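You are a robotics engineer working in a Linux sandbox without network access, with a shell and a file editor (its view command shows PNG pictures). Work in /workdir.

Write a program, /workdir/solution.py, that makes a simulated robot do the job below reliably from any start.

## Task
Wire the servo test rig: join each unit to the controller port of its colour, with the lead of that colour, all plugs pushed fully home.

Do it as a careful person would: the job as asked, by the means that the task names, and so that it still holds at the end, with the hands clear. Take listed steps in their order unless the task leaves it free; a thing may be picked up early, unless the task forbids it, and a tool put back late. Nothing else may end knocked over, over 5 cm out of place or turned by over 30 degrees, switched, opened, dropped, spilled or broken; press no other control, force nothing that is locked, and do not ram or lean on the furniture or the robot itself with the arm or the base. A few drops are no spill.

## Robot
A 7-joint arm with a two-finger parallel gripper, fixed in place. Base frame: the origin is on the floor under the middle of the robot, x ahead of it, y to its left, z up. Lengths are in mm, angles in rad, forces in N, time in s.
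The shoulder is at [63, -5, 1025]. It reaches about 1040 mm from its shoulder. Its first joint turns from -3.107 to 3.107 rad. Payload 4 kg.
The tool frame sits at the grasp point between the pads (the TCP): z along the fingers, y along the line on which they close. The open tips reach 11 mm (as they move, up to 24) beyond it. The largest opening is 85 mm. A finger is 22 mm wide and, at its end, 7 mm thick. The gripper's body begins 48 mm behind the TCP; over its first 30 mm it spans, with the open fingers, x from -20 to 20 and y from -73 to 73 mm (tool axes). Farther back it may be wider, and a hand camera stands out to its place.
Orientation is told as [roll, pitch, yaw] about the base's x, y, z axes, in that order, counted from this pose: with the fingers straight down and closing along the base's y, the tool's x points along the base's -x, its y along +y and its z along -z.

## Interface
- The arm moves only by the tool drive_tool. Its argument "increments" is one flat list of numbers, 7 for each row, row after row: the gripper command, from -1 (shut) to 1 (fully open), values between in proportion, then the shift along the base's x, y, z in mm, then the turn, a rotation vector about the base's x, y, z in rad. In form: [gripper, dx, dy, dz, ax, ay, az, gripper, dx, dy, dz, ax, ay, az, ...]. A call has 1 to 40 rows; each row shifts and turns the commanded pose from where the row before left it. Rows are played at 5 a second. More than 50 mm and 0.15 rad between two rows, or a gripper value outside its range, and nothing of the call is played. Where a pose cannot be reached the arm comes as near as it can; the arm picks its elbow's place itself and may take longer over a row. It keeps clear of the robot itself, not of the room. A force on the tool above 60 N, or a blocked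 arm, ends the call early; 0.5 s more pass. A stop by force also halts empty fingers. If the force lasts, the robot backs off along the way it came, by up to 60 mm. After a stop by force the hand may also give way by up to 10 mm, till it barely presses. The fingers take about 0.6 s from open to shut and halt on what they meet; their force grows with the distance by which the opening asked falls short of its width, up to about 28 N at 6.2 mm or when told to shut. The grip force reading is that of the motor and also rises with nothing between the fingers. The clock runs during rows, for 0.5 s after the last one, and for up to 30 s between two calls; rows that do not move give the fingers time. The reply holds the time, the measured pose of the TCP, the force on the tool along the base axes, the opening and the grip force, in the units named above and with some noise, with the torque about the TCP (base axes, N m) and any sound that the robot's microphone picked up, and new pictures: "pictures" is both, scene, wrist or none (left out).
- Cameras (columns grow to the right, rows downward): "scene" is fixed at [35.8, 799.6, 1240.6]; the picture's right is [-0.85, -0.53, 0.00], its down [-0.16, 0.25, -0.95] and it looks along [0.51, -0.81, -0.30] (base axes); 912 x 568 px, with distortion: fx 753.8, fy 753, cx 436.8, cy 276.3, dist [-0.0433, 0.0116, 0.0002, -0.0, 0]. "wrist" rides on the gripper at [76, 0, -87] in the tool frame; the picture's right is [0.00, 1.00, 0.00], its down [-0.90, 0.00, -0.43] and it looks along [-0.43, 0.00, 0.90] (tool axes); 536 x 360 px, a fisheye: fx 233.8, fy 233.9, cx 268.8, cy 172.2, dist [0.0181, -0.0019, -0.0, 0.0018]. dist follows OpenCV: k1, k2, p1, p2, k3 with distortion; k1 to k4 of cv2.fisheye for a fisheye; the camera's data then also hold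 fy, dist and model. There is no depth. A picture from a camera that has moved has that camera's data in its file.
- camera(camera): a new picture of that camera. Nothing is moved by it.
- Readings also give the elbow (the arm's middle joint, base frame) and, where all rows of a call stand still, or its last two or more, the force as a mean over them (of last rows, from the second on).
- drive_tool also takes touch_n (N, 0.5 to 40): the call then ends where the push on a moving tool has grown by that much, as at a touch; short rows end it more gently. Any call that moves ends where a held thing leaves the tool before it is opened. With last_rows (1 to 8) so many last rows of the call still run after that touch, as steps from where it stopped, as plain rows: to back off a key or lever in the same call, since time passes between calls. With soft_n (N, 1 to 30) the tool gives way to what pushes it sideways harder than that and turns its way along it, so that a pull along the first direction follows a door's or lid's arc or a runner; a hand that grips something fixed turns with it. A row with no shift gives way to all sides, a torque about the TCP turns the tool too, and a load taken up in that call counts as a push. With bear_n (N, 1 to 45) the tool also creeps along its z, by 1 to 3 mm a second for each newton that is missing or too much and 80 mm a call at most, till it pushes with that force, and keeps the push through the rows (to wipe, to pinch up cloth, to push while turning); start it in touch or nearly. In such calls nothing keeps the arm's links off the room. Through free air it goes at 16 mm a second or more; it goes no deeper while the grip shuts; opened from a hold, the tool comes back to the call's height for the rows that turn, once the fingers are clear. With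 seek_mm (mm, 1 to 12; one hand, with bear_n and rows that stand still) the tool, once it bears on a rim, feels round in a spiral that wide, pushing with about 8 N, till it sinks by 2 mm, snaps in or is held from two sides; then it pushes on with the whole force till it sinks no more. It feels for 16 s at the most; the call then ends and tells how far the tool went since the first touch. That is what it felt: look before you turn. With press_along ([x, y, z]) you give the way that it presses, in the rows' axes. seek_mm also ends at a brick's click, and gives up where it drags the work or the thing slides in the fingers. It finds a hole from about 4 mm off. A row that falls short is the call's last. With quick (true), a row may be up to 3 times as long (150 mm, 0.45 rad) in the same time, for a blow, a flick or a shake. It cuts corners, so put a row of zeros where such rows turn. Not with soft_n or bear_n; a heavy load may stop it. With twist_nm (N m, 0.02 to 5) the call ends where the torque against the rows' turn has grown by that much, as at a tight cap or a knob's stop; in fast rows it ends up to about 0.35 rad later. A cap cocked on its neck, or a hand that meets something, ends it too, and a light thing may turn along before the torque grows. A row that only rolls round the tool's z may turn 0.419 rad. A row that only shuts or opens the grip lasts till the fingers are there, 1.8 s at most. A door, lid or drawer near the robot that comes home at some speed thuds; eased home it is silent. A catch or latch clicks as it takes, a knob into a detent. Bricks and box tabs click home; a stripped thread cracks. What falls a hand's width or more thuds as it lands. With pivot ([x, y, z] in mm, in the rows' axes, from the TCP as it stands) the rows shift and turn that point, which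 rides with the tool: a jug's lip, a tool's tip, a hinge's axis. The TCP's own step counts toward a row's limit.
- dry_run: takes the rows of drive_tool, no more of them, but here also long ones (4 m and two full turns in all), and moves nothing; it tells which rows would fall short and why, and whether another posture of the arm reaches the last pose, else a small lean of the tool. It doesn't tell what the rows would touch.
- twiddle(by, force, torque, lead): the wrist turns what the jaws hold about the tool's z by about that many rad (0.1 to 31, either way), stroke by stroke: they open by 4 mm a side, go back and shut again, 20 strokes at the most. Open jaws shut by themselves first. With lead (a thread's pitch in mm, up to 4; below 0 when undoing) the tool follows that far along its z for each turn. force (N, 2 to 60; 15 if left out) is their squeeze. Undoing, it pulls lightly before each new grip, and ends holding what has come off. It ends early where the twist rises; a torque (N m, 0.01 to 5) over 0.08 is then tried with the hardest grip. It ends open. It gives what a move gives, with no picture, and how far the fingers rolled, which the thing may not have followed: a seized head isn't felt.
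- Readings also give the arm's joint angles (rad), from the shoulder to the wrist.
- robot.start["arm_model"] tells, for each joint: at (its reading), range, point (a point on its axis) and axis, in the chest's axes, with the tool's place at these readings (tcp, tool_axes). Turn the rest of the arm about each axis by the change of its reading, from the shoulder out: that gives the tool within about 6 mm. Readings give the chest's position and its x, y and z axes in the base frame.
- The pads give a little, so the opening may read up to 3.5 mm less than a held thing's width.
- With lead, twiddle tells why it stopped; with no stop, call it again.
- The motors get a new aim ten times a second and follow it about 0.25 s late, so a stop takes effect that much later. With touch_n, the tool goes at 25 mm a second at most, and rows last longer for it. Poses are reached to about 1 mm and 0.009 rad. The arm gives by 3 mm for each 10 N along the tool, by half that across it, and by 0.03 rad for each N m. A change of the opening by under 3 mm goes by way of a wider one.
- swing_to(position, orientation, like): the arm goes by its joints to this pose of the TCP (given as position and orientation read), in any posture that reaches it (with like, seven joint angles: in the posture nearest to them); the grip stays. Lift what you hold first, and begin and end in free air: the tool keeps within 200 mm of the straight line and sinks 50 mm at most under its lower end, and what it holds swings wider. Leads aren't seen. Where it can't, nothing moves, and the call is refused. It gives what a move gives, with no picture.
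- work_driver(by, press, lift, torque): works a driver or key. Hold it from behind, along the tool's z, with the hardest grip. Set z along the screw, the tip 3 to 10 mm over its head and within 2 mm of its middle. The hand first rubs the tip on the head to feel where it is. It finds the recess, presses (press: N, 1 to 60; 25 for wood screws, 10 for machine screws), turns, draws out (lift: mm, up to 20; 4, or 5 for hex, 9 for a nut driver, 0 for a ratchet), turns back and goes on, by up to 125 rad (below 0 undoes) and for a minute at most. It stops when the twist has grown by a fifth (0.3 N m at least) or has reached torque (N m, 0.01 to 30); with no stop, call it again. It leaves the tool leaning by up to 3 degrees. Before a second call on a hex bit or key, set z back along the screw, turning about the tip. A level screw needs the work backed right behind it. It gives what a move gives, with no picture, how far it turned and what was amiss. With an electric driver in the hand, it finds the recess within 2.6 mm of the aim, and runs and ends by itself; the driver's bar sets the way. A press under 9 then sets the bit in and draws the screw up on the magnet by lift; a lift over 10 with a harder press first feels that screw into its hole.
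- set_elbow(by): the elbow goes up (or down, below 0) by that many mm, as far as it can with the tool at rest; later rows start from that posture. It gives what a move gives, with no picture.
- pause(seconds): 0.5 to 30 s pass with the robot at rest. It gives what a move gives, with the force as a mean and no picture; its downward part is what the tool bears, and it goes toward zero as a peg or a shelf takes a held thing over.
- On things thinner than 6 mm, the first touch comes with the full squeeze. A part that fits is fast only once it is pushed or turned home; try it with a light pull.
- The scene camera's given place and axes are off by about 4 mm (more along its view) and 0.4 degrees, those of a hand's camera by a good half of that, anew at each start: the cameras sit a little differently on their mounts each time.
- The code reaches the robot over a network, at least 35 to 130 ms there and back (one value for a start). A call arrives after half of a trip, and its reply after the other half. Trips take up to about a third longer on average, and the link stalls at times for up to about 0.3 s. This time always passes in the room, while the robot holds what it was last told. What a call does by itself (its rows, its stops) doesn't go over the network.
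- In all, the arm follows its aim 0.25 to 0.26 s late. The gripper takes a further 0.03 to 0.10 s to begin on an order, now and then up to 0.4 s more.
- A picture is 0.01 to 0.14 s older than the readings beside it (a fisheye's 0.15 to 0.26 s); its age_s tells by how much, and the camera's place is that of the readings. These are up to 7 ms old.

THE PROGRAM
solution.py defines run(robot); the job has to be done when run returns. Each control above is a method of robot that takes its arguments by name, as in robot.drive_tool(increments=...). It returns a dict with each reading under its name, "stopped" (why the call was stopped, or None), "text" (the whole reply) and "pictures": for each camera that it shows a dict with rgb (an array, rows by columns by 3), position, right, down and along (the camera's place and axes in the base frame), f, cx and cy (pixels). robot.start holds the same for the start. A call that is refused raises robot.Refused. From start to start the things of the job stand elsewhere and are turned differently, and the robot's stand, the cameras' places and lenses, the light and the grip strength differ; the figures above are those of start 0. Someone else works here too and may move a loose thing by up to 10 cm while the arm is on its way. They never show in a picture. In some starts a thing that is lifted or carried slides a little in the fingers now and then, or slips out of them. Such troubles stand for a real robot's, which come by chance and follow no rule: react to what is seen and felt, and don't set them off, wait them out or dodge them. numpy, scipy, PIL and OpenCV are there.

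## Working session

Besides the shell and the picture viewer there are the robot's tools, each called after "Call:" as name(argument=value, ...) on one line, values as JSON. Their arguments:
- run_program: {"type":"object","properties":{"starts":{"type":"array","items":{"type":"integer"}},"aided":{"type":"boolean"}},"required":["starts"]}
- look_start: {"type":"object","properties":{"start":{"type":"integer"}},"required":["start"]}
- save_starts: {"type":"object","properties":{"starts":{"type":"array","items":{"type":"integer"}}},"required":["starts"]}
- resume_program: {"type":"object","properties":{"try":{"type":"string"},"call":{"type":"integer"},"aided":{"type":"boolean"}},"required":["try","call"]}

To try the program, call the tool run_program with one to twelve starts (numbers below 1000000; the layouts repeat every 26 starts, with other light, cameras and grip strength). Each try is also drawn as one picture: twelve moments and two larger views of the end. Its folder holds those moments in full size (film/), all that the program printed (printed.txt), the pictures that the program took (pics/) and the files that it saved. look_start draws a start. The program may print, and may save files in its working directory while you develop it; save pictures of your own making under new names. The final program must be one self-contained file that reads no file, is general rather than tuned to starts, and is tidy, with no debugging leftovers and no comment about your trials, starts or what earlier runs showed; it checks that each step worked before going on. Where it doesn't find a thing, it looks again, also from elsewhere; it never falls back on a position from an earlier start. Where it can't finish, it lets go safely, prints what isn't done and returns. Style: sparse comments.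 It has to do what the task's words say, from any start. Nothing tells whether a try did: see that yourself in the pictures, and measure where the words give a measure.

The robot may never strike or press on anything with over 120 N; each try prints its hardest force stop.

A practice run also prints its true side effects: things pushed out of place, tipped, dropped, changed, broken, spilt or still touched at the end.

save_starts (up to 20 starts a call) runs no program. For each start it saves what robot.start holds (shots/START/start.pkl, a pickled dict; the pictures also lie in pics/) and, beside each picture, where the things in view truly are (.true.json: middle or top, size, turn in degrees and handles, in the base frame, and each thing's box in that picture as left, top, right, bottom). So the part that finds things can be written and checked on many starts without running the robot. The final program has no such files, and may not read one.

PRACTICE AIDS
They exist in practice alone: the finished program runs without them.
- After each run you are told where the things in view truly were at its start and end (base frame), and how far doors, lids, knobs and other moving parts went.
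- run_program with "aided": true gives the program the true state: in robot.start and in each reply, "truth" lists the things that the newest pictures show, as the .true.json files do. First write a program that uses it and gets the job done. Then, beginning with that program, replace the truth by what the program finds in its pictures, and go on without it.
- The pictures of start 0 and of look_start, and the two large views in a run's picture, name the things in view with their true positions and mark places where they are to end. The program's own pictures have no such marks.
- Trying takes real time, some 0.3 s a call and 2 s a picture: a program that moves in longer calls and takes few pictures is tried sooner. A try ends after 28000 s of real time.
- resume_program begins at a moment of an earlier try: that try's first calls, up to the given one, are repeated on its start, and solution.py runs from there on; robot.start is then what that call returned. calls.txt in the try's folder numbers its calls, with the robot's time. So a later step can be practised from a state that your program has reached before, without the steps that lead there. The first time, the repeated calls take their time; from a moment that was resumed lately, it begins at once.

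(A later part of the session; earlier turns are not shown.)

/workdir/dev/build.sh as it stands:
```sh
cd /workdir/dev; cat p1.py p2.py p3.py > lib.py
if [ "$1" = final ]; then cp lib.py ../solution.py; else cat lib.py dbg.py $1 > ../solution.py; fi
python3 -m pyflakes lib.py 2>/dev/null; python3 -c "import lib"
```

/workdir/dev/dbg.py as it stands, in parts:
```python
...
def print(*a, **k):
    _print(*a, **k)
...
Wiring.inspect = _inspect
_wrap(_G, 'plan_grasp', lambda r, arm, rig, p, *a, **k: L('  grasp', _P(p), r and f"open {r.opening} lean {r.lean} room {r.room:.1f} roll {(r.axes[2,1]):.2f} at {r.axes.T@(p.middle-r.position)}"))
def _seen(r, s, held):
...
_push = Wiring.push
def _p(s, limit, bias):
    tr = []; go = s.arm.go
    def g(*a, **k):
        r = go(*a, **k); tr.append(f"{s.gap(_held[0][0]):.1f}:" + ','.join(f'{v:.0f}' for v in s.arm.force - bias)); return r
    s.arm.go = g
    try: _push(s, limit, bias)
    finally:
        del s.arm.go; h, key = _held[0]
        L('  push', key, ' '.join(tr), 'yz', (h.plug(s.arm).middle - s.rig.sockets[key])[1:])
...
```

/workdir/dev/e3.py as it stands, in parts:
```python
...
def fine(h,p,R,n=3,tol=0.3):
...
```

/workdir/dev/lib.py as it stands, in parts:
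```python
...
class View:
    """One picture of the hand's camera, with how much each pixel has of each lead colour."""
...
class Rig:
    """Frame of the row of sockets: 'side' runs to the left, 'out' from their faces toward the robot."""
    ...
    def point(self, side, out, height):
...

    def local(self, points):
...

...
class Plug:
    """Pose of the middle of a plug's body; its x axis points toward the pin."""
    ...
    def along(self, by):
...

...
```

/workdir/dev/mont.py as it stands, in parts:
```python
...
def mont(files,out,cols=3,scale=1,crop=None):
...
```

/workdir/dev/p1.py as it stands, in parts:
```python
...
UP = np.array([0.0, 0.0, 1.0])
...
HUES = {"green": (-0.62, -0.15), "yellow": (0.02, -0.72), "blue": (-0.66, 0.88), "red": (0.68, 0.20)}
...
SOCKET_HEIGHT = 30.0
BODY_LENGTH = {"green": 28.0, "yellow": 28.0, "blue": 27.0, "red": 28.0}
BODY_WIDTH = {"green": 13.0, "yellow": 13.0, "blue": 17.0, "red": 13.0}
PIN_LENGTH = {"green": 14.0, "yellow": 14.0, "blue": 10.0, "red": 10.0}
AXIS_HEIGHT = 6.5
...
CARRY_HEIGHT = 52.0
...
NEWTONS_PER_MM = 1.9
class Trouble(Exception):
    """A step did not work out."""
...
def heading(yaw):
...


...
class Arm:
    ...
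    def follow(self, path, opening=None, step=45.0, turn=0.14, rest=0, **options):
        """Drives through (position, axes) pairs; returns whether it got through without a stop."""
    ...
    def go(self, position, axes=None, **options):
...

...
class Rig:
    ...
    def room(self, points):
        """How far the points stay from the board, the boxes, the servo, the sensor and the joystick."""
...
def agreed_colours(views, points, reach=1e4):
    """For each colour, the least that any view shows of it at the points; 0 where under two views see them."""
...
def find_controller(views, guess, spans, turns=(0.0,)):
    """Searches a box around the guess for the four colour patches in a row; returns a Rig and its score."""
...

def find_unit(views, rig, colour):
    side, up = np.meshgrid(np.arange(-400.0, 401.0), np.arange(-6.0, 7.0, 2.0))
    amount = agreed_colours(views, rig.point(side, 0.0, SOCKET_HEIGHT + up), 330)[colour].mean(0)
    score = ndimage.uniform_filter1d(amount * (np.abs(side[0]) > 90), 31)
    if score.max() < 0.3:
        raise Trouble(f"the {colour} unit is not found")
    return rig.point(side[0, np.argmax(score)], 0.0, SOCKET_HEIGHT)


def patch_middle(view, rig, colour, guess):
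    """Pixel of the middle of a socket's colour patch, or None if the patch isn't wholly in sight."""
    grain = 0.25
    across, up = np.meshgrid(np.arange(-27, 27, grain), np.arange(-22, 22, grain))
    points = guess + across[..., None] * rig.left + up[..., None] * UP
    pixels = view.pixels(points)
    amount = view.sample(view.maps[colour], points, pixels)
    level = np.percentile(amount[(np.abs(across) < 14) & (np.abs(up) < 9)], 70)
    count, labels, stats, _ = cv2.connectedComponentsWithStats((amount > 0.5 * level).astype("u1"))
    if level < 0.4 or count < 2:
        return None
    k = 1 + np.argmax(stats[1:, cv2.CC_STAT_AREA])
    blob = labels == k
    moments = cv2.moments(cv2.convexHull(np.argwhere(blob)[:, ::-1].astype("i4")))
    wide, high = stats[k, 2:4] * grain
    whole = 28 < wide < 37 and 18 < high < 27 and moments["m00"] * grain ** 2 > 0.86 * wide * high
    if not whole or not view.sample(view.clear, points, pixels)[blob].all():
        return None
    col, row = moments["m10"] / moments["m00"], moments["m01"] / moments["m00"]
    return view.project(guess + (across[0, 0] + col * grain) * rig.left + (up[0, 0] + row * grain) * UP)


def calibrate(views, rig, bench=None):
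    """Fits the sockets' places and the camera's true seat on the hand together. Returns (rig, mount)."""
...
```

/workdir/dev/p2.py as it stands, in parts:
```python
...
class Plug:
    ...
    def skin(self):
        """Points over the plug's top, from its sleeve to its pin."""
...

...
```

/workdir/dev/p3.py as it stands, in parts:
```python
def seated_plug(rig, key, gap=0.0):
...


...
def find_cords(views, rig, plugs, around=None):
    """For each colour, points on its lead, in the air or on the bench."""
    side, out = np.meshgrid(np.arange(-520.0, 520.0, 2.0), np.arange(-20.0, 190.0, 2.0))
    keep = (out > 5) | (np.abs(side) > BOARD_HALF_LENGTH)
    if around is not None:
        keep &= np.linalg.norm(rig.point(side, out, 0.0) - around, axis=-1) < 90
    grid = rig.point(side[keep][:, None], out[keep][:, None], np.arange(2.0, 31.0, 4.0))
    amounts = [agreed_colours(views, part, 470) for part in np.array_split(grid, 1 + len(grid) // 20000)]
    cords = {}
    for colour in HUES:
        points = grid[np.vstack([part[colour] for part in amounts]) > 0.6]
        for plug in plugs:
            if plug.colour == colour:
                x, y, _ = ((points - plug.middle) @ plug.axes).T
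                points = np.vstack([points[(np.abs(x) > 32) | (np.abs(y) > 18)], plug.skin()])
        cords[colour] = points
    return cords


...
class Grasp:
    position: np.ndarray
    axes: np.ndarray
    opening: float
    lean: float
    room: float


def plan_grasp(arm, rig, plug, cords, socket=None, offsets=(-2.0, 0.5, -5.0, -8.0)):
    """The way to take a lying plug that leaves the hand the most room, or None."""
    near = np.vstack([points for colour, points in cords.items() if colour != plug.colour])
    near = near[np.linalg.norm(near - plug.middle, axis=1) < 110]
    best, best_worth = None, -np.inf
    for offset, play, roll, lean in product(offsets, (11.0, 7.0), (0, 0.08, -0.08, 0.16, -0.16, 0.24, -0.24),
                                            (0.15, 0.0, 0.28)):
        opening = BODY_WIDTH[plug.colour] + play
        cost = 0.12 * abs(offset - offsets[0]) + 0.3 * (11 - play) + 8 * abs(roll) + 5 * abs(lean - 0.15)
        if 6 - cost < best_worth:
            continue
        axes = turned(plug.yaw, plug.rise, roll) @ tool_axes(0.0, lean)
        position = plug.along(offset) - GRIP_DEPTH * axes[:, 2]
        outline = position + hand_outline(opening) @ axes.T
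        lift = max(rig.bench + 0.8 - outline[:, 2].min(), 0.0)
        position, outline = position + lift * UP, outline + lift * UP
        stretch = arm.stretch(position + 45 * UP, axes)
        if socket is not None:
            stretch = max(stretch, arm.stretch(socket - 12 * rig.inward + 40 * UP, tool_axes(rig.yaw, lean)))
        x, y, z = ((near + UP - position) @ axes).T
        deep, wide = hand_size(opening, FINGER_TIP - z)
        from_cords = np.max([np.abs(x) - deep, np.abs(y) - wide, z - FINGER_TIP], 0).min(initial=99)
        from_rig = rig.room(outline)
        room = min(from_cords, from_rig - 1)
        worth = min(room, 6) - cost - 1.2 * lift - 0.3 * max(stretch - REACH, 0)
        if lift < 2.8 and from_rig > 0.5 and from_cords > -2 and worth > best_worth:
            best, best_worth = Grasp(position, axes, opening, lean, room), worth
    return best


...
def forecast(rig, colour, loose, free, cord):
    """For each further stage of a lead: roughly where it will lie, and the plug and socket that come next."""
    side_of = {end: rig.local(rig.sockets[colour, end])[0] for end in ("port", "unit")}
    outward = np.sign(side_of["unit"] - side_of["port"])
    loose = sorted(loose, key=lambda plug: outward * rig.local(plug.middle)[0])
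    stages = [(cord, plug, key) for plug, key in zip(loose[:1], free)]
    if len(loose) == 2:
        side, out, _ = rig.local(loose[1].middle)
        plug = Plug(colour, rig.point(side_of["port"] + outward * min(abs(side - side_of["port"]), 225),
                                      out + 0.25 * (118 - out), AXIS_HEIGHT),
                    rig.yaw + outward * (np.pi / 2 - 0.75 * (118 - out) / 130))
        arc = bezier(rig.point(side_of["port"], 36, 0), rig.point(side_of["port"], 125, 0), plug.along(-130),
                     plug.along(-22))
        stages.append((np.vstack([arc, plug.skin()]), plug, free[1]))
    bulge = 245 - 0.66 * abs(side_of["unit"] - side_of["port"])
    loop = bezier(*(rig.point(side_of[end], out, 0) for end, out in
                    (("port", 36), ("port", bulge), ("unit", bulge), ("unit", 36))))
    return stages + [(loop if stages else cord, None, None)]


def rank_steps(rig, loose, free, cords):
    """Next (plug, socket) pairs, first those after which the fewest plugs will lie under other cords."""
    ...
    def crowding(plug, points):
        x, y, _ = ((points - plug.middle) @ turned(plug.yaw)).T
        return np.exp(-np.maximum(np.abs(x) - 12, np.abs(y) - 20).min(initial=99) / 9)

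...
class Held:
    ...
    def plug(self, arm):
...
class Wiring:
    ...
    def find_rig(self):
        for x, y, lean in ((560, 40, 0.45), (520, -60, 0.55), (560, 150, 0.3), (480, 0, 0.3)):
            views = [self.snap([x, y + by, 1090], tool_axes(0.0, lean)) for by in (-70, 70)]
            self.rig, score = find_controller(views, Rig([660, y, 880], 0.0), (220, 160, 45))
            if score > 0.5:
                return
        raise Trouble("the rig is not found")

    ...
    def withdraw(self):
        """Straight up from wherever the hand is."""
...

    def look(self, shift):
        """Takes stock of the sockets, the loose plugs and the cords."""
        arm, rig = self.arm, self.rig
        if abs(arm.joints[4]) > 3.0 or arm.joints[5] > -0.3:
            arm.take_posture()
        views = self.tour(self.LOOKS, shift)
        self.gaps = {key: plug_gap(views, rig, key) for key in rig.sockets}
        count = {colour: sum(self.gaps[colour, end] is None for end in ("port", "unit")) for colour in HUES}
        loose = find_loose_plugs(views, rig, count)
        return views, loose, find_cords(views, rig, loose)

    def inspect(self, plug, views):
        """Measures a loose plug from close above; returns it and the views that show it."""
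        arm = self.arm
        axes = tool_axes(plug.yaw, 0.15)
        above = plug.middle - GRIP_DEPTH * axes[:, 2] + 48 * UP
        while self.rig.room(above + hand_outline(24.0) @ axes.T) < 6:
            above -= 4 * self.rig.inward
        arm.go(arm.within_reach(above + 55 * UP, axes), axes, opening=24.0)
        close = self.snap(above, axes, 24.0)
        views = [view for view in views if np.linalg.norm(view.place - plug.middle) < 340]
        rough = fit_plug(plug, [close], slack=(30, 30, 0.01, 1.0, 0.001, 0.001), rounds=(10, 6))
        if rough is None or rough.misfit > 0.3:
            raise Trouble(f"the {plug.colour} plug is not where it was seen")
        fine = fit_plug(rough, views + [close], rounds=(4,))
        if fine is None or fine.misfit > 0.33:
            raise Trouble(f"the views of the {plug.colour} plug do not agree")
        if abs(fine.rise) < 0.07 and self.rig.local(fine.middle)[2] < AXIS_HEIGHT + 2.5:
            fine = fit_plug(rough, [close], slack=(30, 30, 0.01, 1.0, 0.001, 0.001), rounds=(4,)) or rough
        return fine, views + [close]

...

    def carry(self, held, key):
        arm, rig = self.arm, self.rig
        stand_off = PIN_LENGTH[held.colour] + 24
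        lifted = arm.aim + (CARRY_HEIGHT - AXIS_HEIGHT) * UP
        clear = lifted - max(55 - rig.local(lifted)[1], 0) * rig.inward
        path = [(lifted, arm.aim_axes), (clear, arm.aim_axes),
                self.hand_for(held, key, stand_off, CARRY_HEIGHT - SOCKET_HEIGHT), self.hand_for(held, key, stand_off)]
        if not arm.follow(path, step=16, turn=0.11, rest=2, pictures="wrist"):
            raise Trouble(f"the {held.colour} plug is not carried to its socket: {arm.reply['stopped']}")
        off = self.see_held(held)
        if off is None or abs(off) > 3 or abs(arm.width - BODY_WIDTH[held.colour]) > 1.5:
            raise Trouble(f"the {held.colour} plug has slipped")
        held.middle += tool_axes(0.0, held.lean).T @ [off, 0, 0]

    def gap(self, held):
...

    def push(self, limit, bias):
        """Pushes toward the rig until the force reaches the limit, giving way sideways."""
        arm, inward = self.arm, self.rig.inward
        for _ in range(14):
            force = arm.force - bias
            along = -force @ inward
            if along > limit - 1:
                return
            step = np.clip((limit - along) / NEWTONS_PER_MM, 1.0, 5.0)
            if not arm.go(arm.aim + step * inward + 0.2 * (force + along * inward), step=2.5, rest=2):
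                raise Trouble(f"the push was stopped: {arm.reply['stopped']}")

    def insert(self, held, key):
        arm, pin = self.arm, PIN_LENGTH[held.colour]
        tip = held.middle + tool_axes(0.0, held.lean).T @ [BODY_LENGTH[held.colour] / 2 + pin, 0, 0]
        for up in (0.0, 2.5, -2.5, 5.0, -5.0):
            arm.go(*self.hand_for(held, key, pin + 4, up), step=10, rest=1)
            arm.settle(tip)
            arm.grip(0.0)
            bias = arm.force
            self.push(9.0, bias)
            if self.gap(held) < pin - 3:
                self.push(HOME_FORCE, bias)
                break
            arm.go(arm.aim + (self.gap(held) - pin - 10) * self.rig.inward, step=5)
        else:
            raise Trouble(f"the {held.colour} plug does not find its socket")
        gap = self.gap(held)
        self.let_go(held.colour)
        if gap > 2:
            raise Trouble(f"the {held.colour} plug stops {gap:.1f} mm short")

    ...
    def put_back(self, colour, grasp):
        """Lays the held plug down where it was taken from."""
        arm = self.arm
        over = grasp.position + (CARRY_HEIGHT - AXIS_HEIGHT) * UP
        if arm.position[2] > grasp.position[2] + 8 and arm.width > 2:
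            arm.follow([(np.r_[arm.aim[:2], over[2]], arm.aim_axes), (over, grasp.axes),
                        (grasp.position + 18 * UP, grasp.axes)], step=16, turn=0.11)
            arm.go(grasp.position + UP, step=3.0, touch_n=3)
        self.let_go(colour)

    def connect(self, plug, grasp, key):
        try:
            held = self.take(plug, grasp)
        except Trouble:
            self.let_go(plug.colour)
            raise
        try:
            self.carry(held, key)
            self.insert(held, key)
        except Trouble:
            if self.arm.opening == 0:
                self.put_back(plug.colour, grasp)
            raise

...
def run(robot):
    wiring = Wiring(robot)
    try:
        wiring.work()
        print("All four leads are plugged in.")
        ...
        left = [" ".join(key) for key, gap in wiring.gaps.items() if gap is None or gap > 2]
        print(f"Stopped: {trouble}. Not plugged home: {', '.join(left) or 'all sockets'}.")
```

View /workdir/runs/008_start23/film.png

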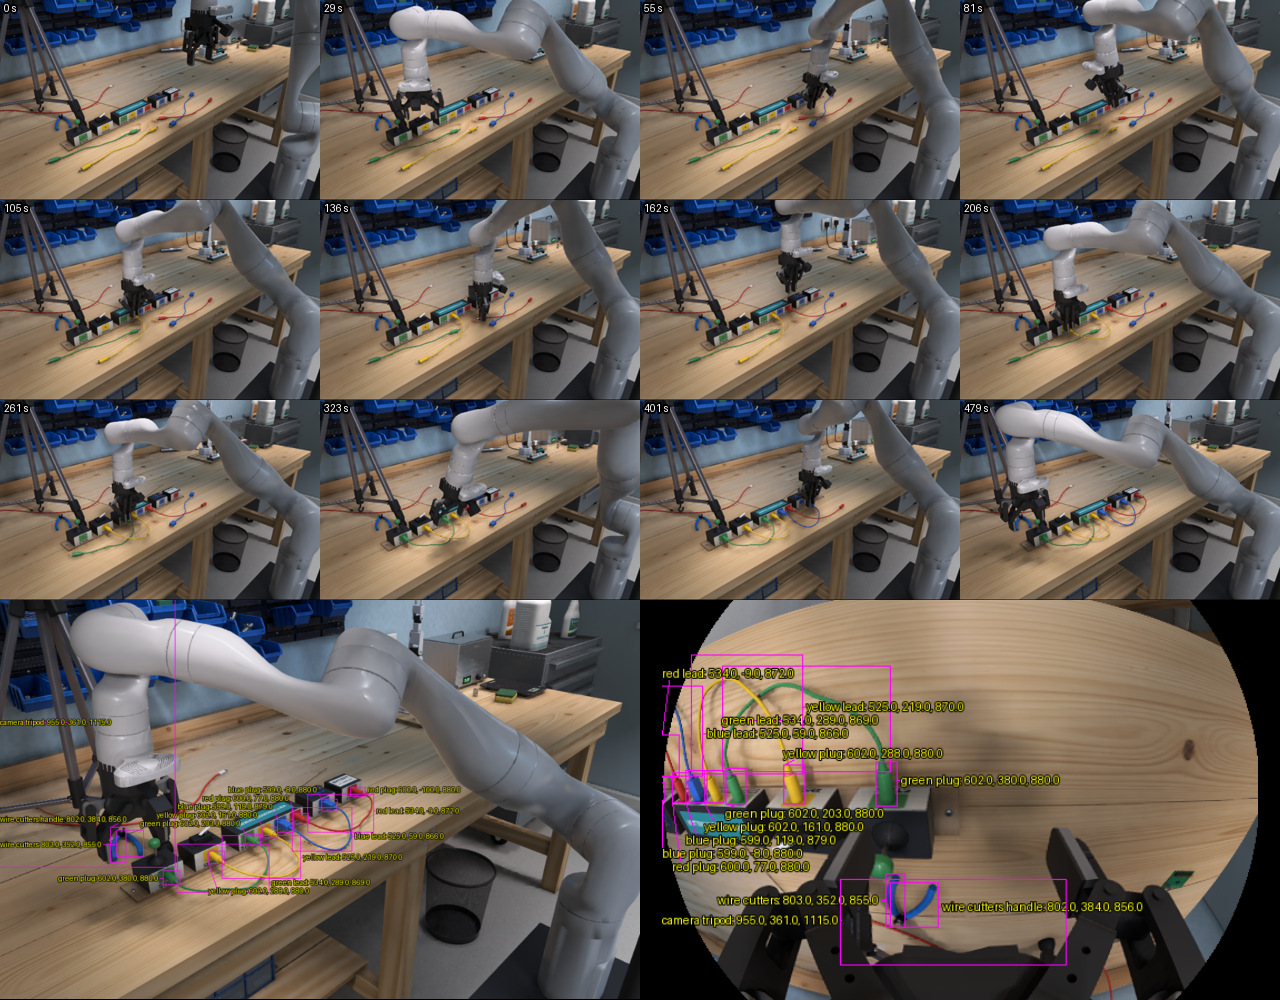

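```bash
cd /workdir/dev; cat > ld.py <<'E'
import pickle,json,glob,numpy as np,cv2
from PIL import Image
from lib import *
from mont import mont
np.set_printoptions(precision=1,suppress=True,linewidth=170)
def pic(f):
    P=json.load(open(f[:-4]+'.json')); P['rgb']=np.array(Image.open(f).convert('RGB')); return P
def wrist(run): return [f for f in sorted(glob.glob(f'/workdir/runs/{run}/pics/*wrist.png'))]
def load(run):
    D=pickle.load(open(f'/workdir/runs/{run}/D.pkl','rb')); c=[d for d in D if d['kind']=='cal'][-1]
    rig=Rig(c['middle'],c['yaw']); rig.sockets=c['sockets']; return D,rig,c['mount']
def views(d,m): return [View(v['pic'],m,v['opening']) for v in d['views']]
C=dict(green=(0,160,0),yellow=(230,190,0),blue=(0,60,220),red=(220,0,0))
def plan(d,rig,k=1.0):
    im=np.full((int(215*k),int(1000*k),3),255,'u1')
    def px(P): l=rig.local(P); return np.stack([(500-l[...,0])*k,(l[...,1]+20)*k],-1).astype('i4')
    cv2.line(im,tuple(px(rig.point(-300,0,0)).tolist()),tuple(px(rig.point(300,0,0)).tolist()),(0,0,0))
    for c,P in d['cords'].items():
        for p in px(P): cv2.circle(im,tuple(p.tolist()),int(k),C[c],-1)
    for p in d['loose']:
        p=Plug(**p); cv2.arrowedLine(im,tuple(px(p.along(-14)).tolist()),tuple(px(p.along(28)).tolist()),(0,0,0))
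    cv2.putText(im,f"{d['t']:.0f}",(3,12),0,.45,(0,0,0)); im[-1]=0; im[:,-1]=0
    return im
E
python3 - <<'E'
from ld import *
D,rig,m=load('008_start0')
ims=[d['views'][0]['pic']['rgb'] if d['kind']=='inspect' else d['pic']['rgb'] for d in D if 165<d['t']<190]
mont(ims,'/tmp/a.png',3)
ims=[]
for r in ('008_start0','008_start23'):
    D,rig,m=load(r); ims.append([plan(d,rig,.9) for d in D if d['kind']=='look'])
mont([i for p in zip(ims[0],ims[1]+[ims[1][-1]]*3) for i in p],'/tmp/b.png',2)
F=wrist('008_start2'); V=[View(pic(f),np.zeros(6)) for f in F[3:10]]
mont([np.dstack([(v.maps['blue']*190).astype('u1')]*2+[v.open_to['blue']*100]) for v in V[:4]]+[v.rgb for v in V[:4]],'/tmp/c.png',4,.8)
E
```

```text
(no output)
```

View /tmp/a.png

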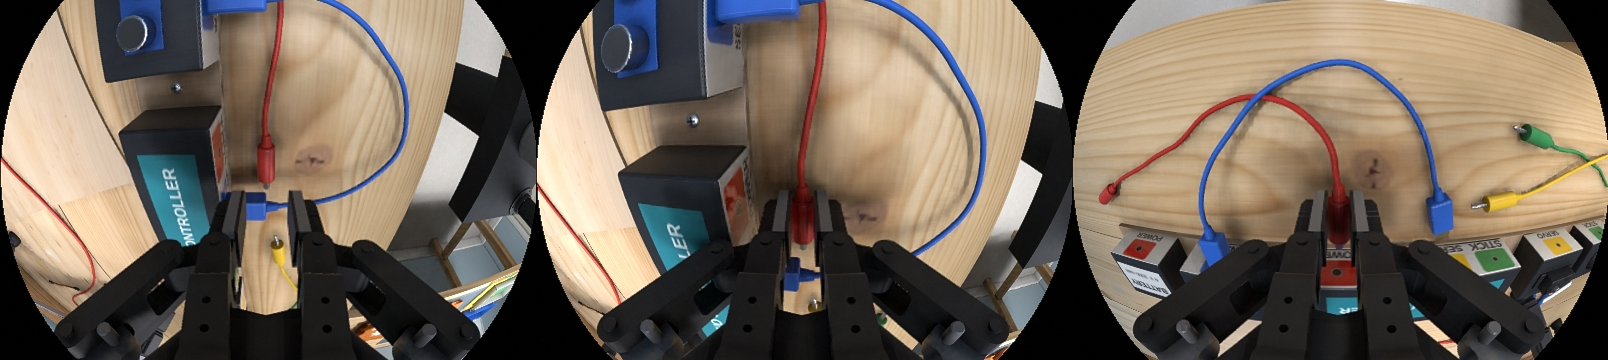

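View /tmp/b.png

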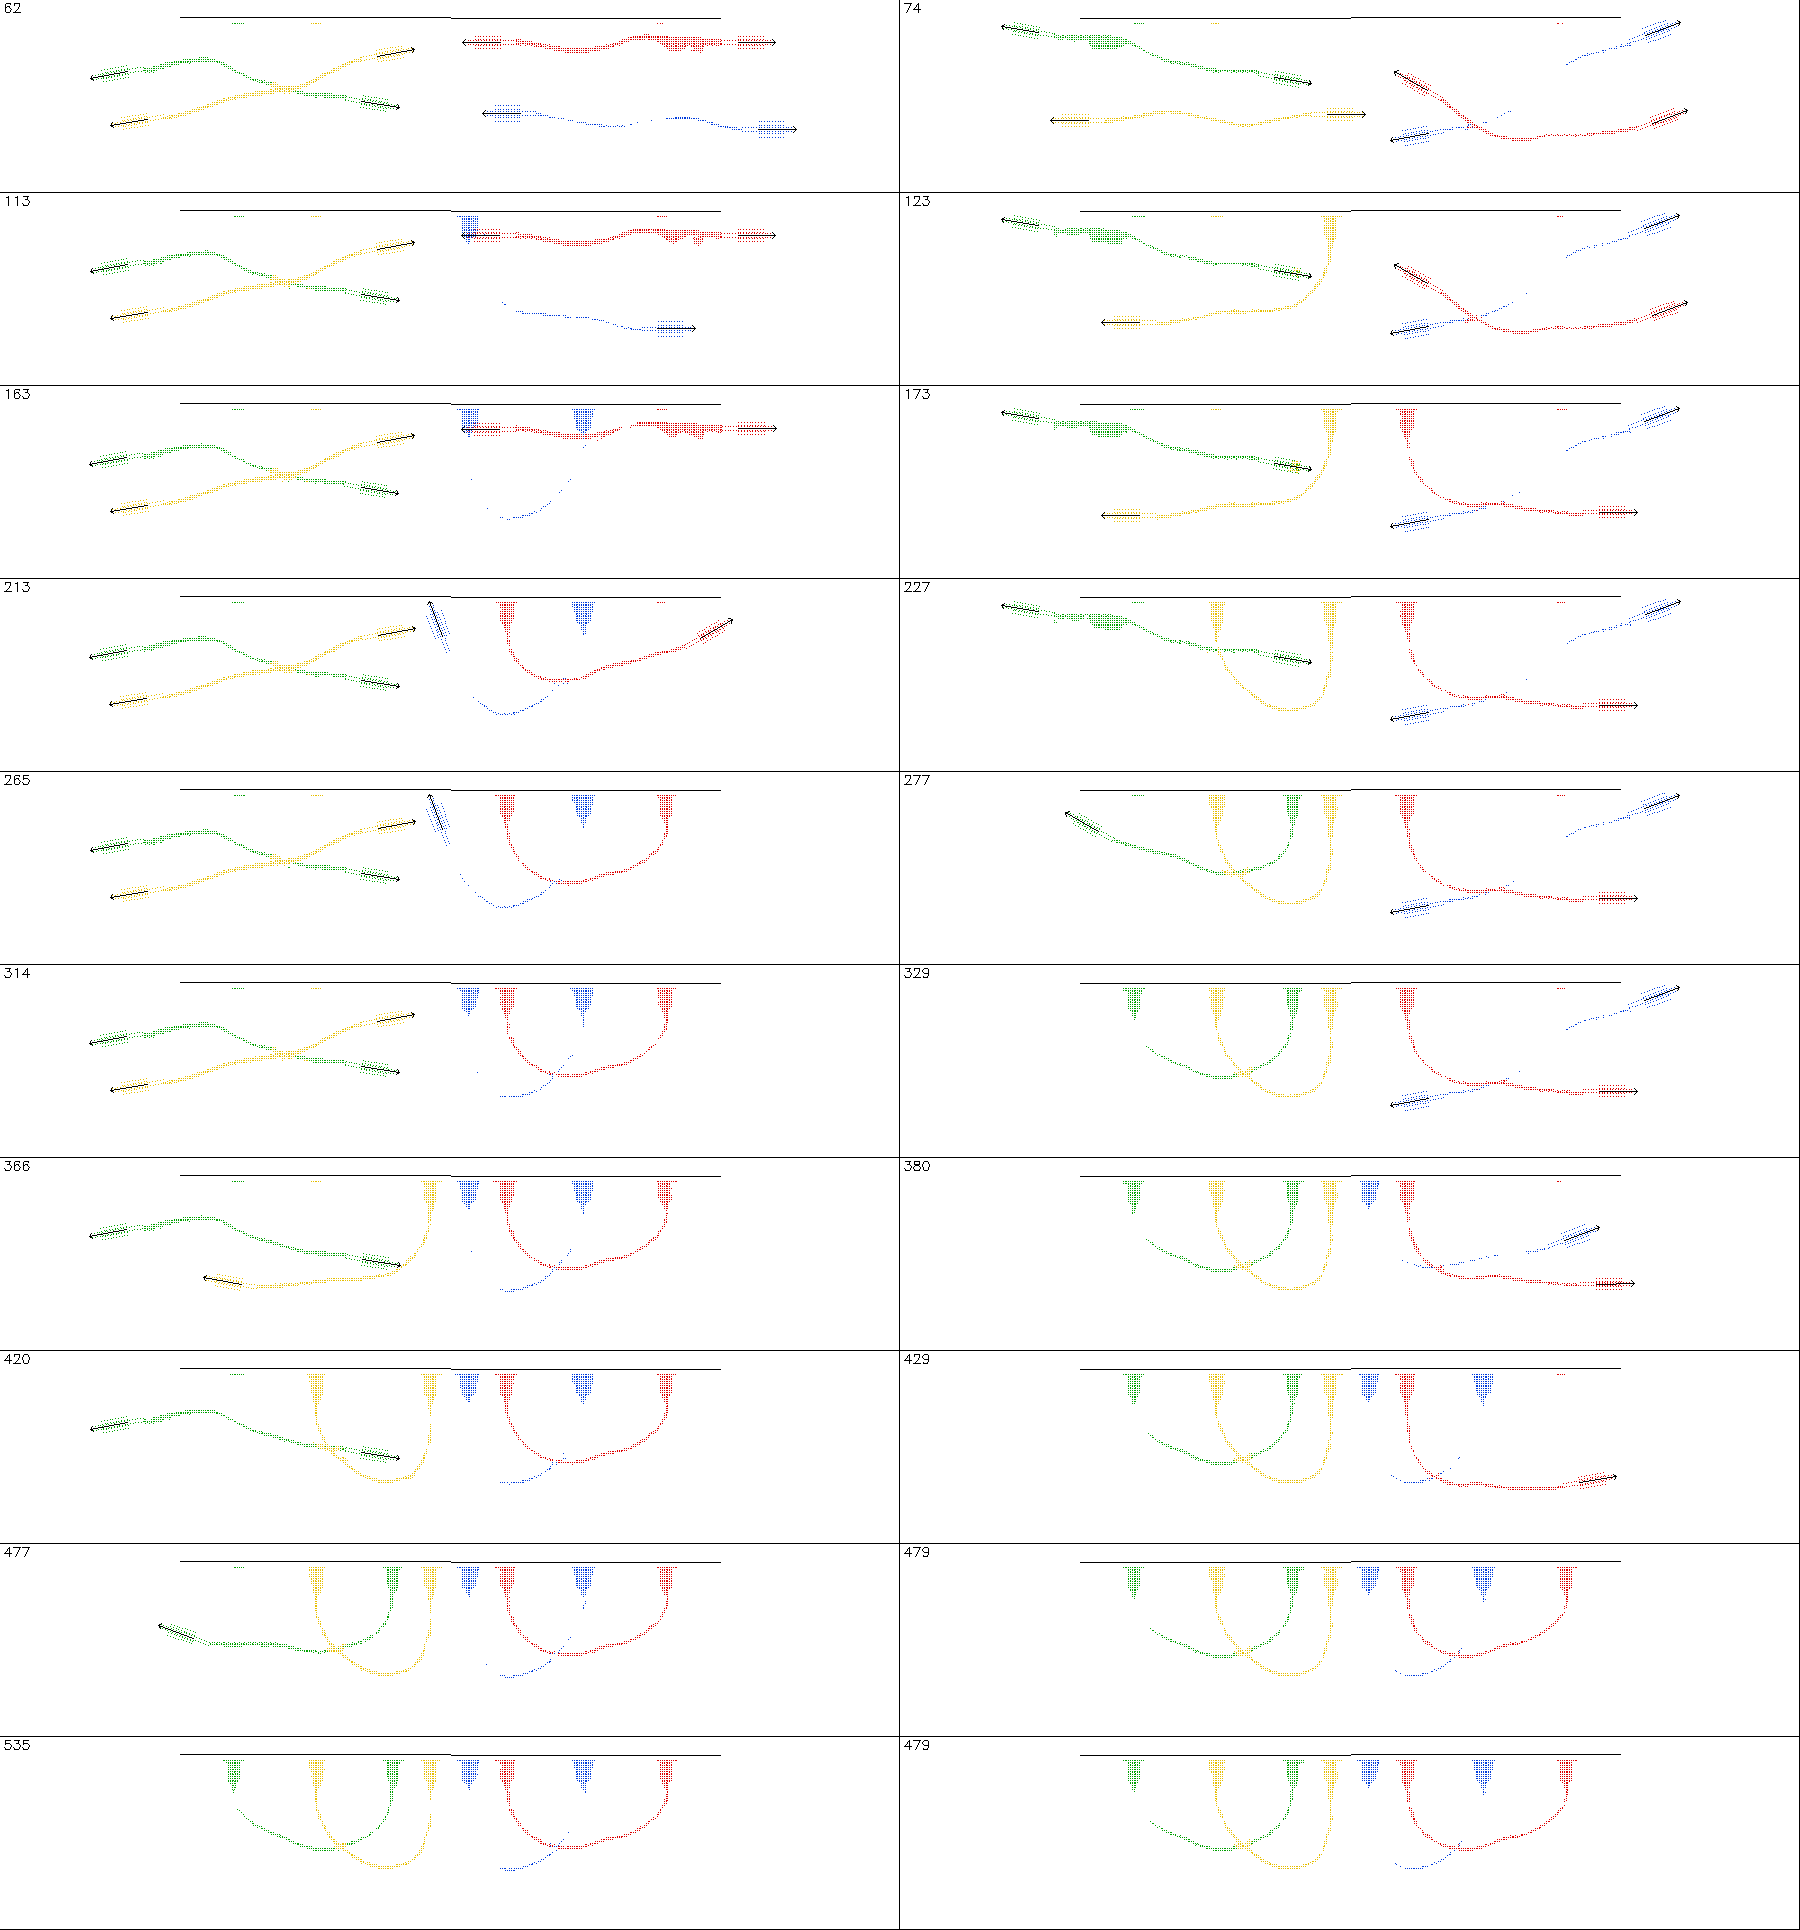

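View /tmp/c.png

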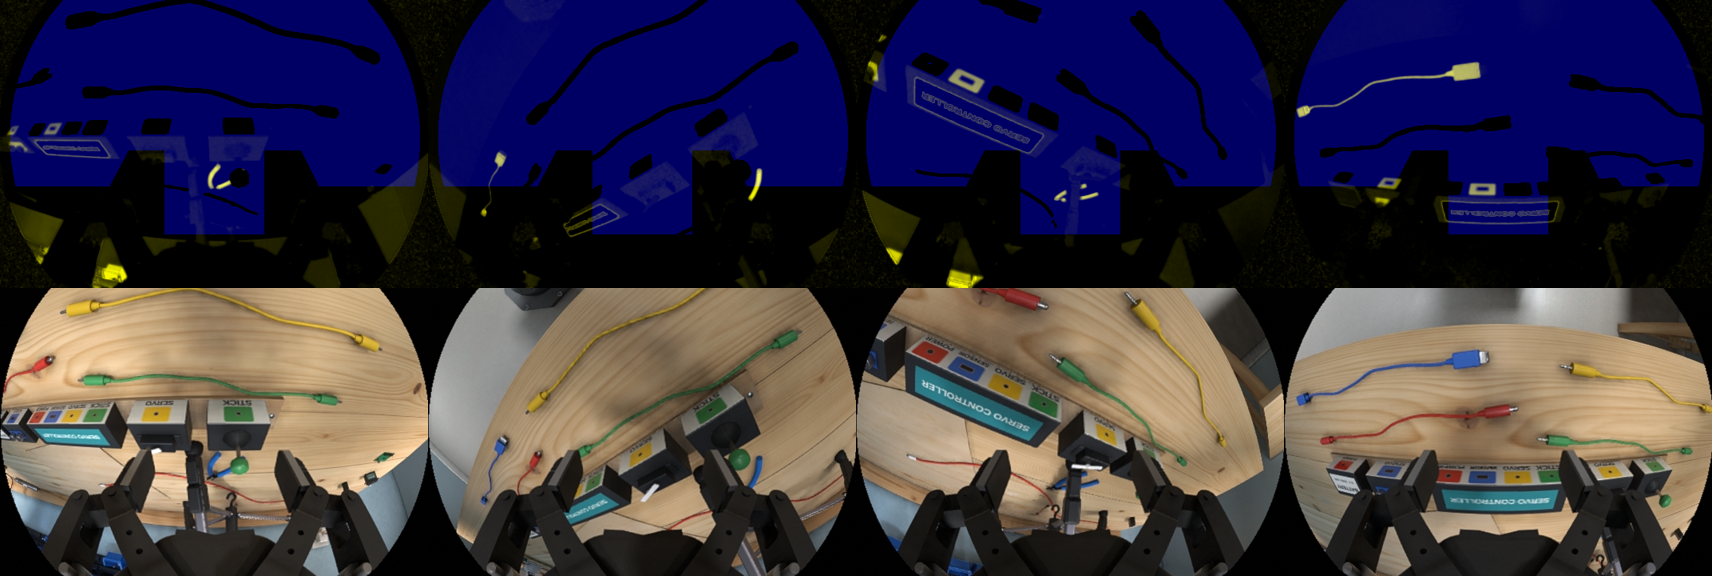

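```bash
cd /workdir/dev; cat > ed.py <<'E'
def edit(f,*pairs):
    s=open('/workdir/dev/'+f).read()
    for a,b in zip(pairs[::2],pairs[1::2]):
        if isinstance(a,tuple):
            i=s.index(a[0]); j=s.index(a[1],i) if a[1] else len(s); s=s[:i]+b+s[j:]
        else:
            assert s.count(a)==1,(s.count(a),a); s=s.replace(a,b)
    open('/workdir/dev/'+f,'w').write(s)
E
python3 - <<'E'
from ed import edit
edit('p1.py',('def find_unit','def patch_middle'),'''def find_unit(views, rig, colour):
    side, out, up = np.meshgrid(*[np.arange(-s, s + 1.0, 3.0) for s in (399, 12, 24)], indexing="ij")
    points = rig.point(side, out, SOCKET_HEIGHT + up)
    amount = agreed_colours(views, points.reshape(len(points), -1, 3), 330)[colour].reshape(side.shape)
    score = ndimage.uniform_filter(amount * (np.abs(side) > 90), (11, 1, 7), mode="constant")
    if score.max() < 0.3:
        raise Trouble(f"the {colour} unit is not found")
    return points[np.unravel_index(np.argmax(score), score.shape)]


''')
edit('p3.py',
'for part in amounts]) > 0.6]','for part in amounts]) > (0.25 if colour == "blue" else 0.5)]',
'agreed_colours(views, part, 470)','agreed_colours(views, part, 420)',
'''    lean: float
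    room: float
''','''    lean: float
    room: float
    back_out: np.ndarray
''',
'''    best, best_worth = None, -np.inf
''','''
    # With something over its front, the plug is drawn back along the bench before it is lifted.
    x, y, z = ((near - plug.middle) @ plug.axes).T
    front = BODY_LENGTH[plug.colour] / 2 + PIN_LENGTH[plug.colour] + 6
    over = (z > 6) & (np.abs(y) < BODY_WIDTH[plug.colour] / 2 + 3) & (x > 0)
    back_out = (x[over].min(initial=front) - front) * heading(plug.yaw)

    best, best_worth = None, -np.inf
''',
'from_rig = rig.room(outline)','from_rig = min(rig.room(outline), rig.room(outline + back_out))',
'Grasp(position, axes, opening, lean, room)','Grasp(position, axes, opening, lean, room, back_out)',
'''        stages.append((np.vstack([arc, plug.skin()]), plug, free[1]))''','''        stages.append((np.vstack([arc, plug.skin(), seated[0]]), plug, free[1]))''',
'''    outward = np.sign(''','''    seated = [seated_plug(rig, (colour, end)).skin() for end in side_of]
    outward = np.sign(''',
'(loop if stages else cord, None, None)','(np.vstack([loop, *seated]) if stages else cord, None, None)',
'''        return np.exp(-np.maximum(np.abs(x) - 12, np.abs(y) - 20).min(initial=99) / 9)''','''        at_grip = np.maximum(np.abs(x + 2) - 12, np.abs(y) - 20).min(initial=99)
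        at_pin = np.maximum(np.abs(x - 20) - 10, np.abs(y) - 8).min(initial=99)
        return np.exp(-at_grip / 9) + 0.3 * np.exp(-at_pin / 9)''',
'''            if score > 0.5:
                return
''','''            if score > 0.4:
                return
''',
'''                if score > 0.5:
                    self.rig''','''                if score > 0.4:
                    self.rig''',
'abs(fine.rise) < 0.07 and self.rig.local(fine.middle)[2] < AXIS_HEIGHT + 2.5','abs(fine.rise) < 0.11 and self.rig.local(fine.middle)[2] < AXIS_HEIGHT + 3',
'''    def carry(self, held, key):''','''    def carry(self, held, grasp, key):''',
'''        lifted = arm.aim + (CARRY_HEIGHT - AXIS_HEIGHT) * UP
''','''        path = [(arm.aim + 3 * UP + by * grasp.back_out, arm.aim_axes) for by in (0, 1) if grasp.back_out.any()]
        lifted = arm.aim + grasp.back_out + (CARRY_HEIGHT - AXIS_HEIGHT) * UP
''',
'''        path = [(lifted, arm.aim_axes), (clear, arm.aim_axes),
                self.hand_for''','''        path += [(lifted, arm.aim_axes), (clear, arm.aim_axes),
                 self.hand_for''',
'self.carry(held, key)','self.carry(held, grasp, key)',
'''        over = grasp.position + (CARRY_HEIGHT - AXIS_HEIGHT) * UP
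        if arm.position[2] > grasp.position[2] + 8 and arm.width > 2:
            arm.follow([(np.r_[arm.aim[:2], over[2]], arm.aim_axes), (over, grasp.axes),
                        (grasp.position + 18 * UP, grasp.axes)], step=16, turn=0.11)
            arm.go(grasp.position + UP, step=3.0, touch_n=3)''','''        spot = grasp.position + grasp.back_out
        over = spot + (CARRY_HEIGHT - AXIS_HEIGHT) * UP
        if arm.position[2] > spot[2] + 8 and arm.width > 2:
            arm.follow([(np.r_[arm.aim[:2], over[2]], arm.aim_axes), (over, grasp.axes), (spot + 18 * UP, grasp.axes)],
                       step=16, turn=0.11)
            arm.go(spot + UP, step=3.0, touch_n=3)''',
('    def push(self, limit','    def insert'),'''    def push(self, limit, bias, enough=lambda: False):
        """Pushes toward the rig until the force reaches the limit, giving way sideways."""
        arm, inward = self.arm, self.rig.inward
        for _ in range(14):
            force = arm.force - bias
            along = -force @ inward
            if along > limit - 1 or enough():
                return
            step = np.clip((limit - along) / NEWTONS_PER_MM, 1.5, 5.0)
            if not arm.go(arm.aim + step * inward + 0.2 * (force + along * inward), step=2.5, rest=2):
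                raise Trouble(f"the push was stopped: {arm.reply['stopped']}")

''',
'self.push(9.0, bias)','self.push(9.0, bias, lambda: self.gap(held) < pin - 3)',
'''Not plugged home: {', '.join(left) or 'all sockets'}.")
''','''Not plugged home: {', '.join(left) or 'all sockets'}.")
    wiring.stand_clear()
''',
'''    def look(self, shift):''','''    def stand_clear(self):
        arm = self.arm
        if self.rig is not None:
            self.withdraw()
            arm.go(arm.aim + 80 * UP - 100 * self.rig.inward)

    def look(self, shift):''')
edit('dbg.py','def _p(s, limit, bias):','def _p(s, limit, bias, *e):','_push(s, limit, bias)','_push(s, limit, bias, *e)',
'room {r.room:.1f}','room {r.room:.1f} back {np.linalg.norm(r.back_out):.0f}')
E
sh build.sh; python3 - <<'E'
from ld import *
import time
for r,sl in (('008_start2',slice(3,10)),('008_start2',slice(10,17)),('008_start23',slice(3,10))):
    D,rig,m=load(r); F=wrist(r); V=[View(pic(f),np.zeros(6)) for f in F[sl]]
    g,sc=find_controller(V[2:5],Rig(rig.middle+[2,-2,-6],0),(24,24,15),np.arange(-2,3)*.06); g,m2=calibrate(V,g); print(g.middle,m2)
ims=[]
for r in ('008_start0','008_start23','008_start2'):
    D,rig,m=load(r)
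    for d in [d for d in D if d['kind']=='look'][1::3]:
        V=views(d,m); t=time.time(); d['cords']=find_cords(V,rig,[Plug(**p) for p in d['loose']]); ims.append(plan(d,rig,.9))
    d=[d for d in D if d['kind']=='look'][0]; L=[Plug(**p) for p in d['loose']]; print([(p.colour,k[1]) for p,k in rank_steps(rig,L,list(rig.sockets),d['cords'])][:4])
    for c in HUES:
        st=forecast(rig,c,[p for p in L if p.colour==c],[(c,'port'),(c,'unit')],d['cords'][c]); d['cords'][c]=np.vstack([st[1][0],st[2][0]])
    ims.append(plan(d,rig,.9))
mont(ims,'/tmp/b.png',2)
E
```

```text
[712.9 -10.8 880.3] [-0.4  1.1 -2.6  0.   0.   0. ]
[713.2 -10.2 880.3] [ 0.2  1.9 -2.5  0.  -0.   0. ]
[613.  139.8 881.6] [ 0.6  1.9  1.1  0.  -0.  -0. ]
[('red', 'port'), ('yellow', 'port'), ('blue', 'port'), ('green', 'port')]
[('yellow', 'port'), ('red', 'port'), ('green', 'port'), ('blue', 'port')]
[('red', 'port'), ('blue', 'port'), ('yellow', 'port'), ('green', 'port')]
```

View /tmp/b.png

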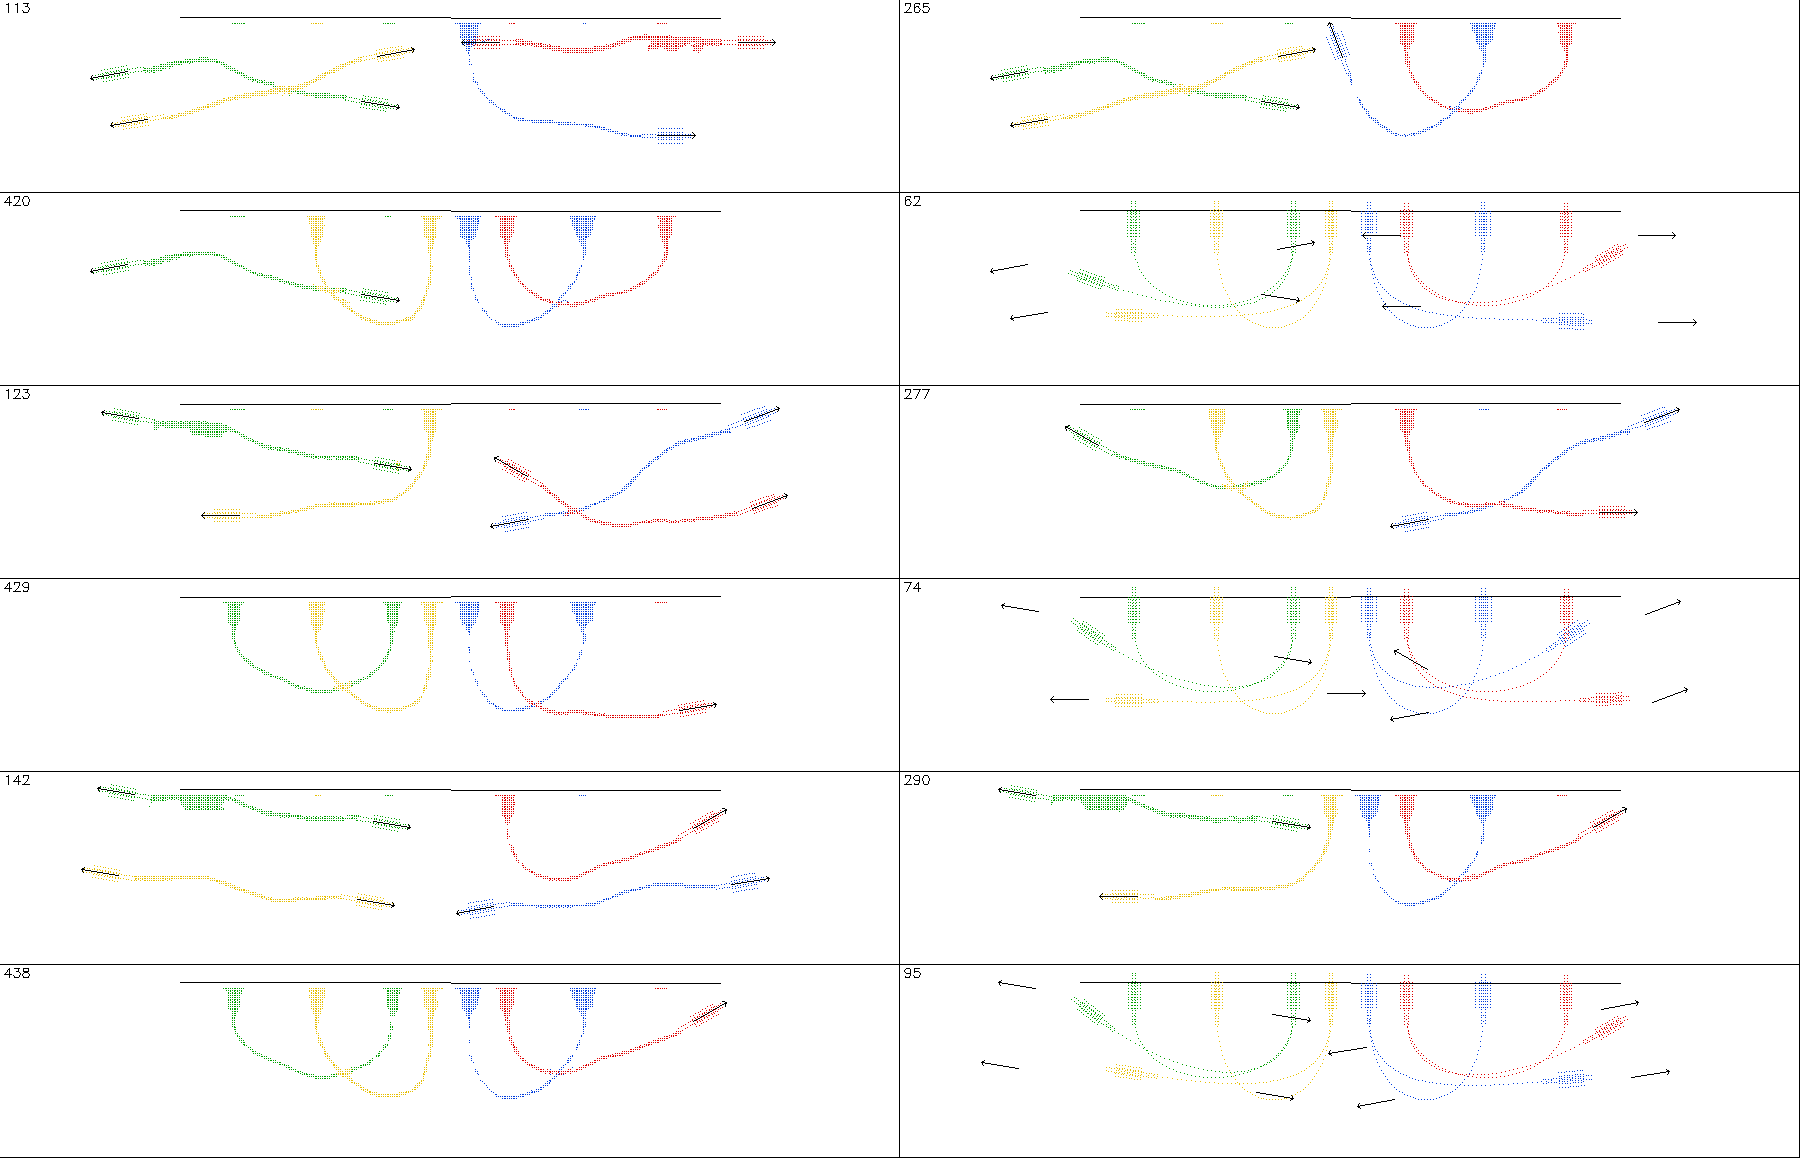

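```bash
cd /workdir/dev; python3 - <<'E'
from ed import edit
edit('p3.py','keep = (out > 5)','keep = (out > 7)',
'''    near = np.vstack([points for colour, points in cords.items() if colour != plug.colour])
''','''    x, y, _ = ((cords[plug.colour] - plug.middle) @ plug.axes).T
    near = np.vstack([points[(np.abs(y) > 18) | (x > 36)] if colour == plug.colour else points
                      for colour, points in cords.items()])
''')
E
sh build.sh
```

```text
(no output)
```

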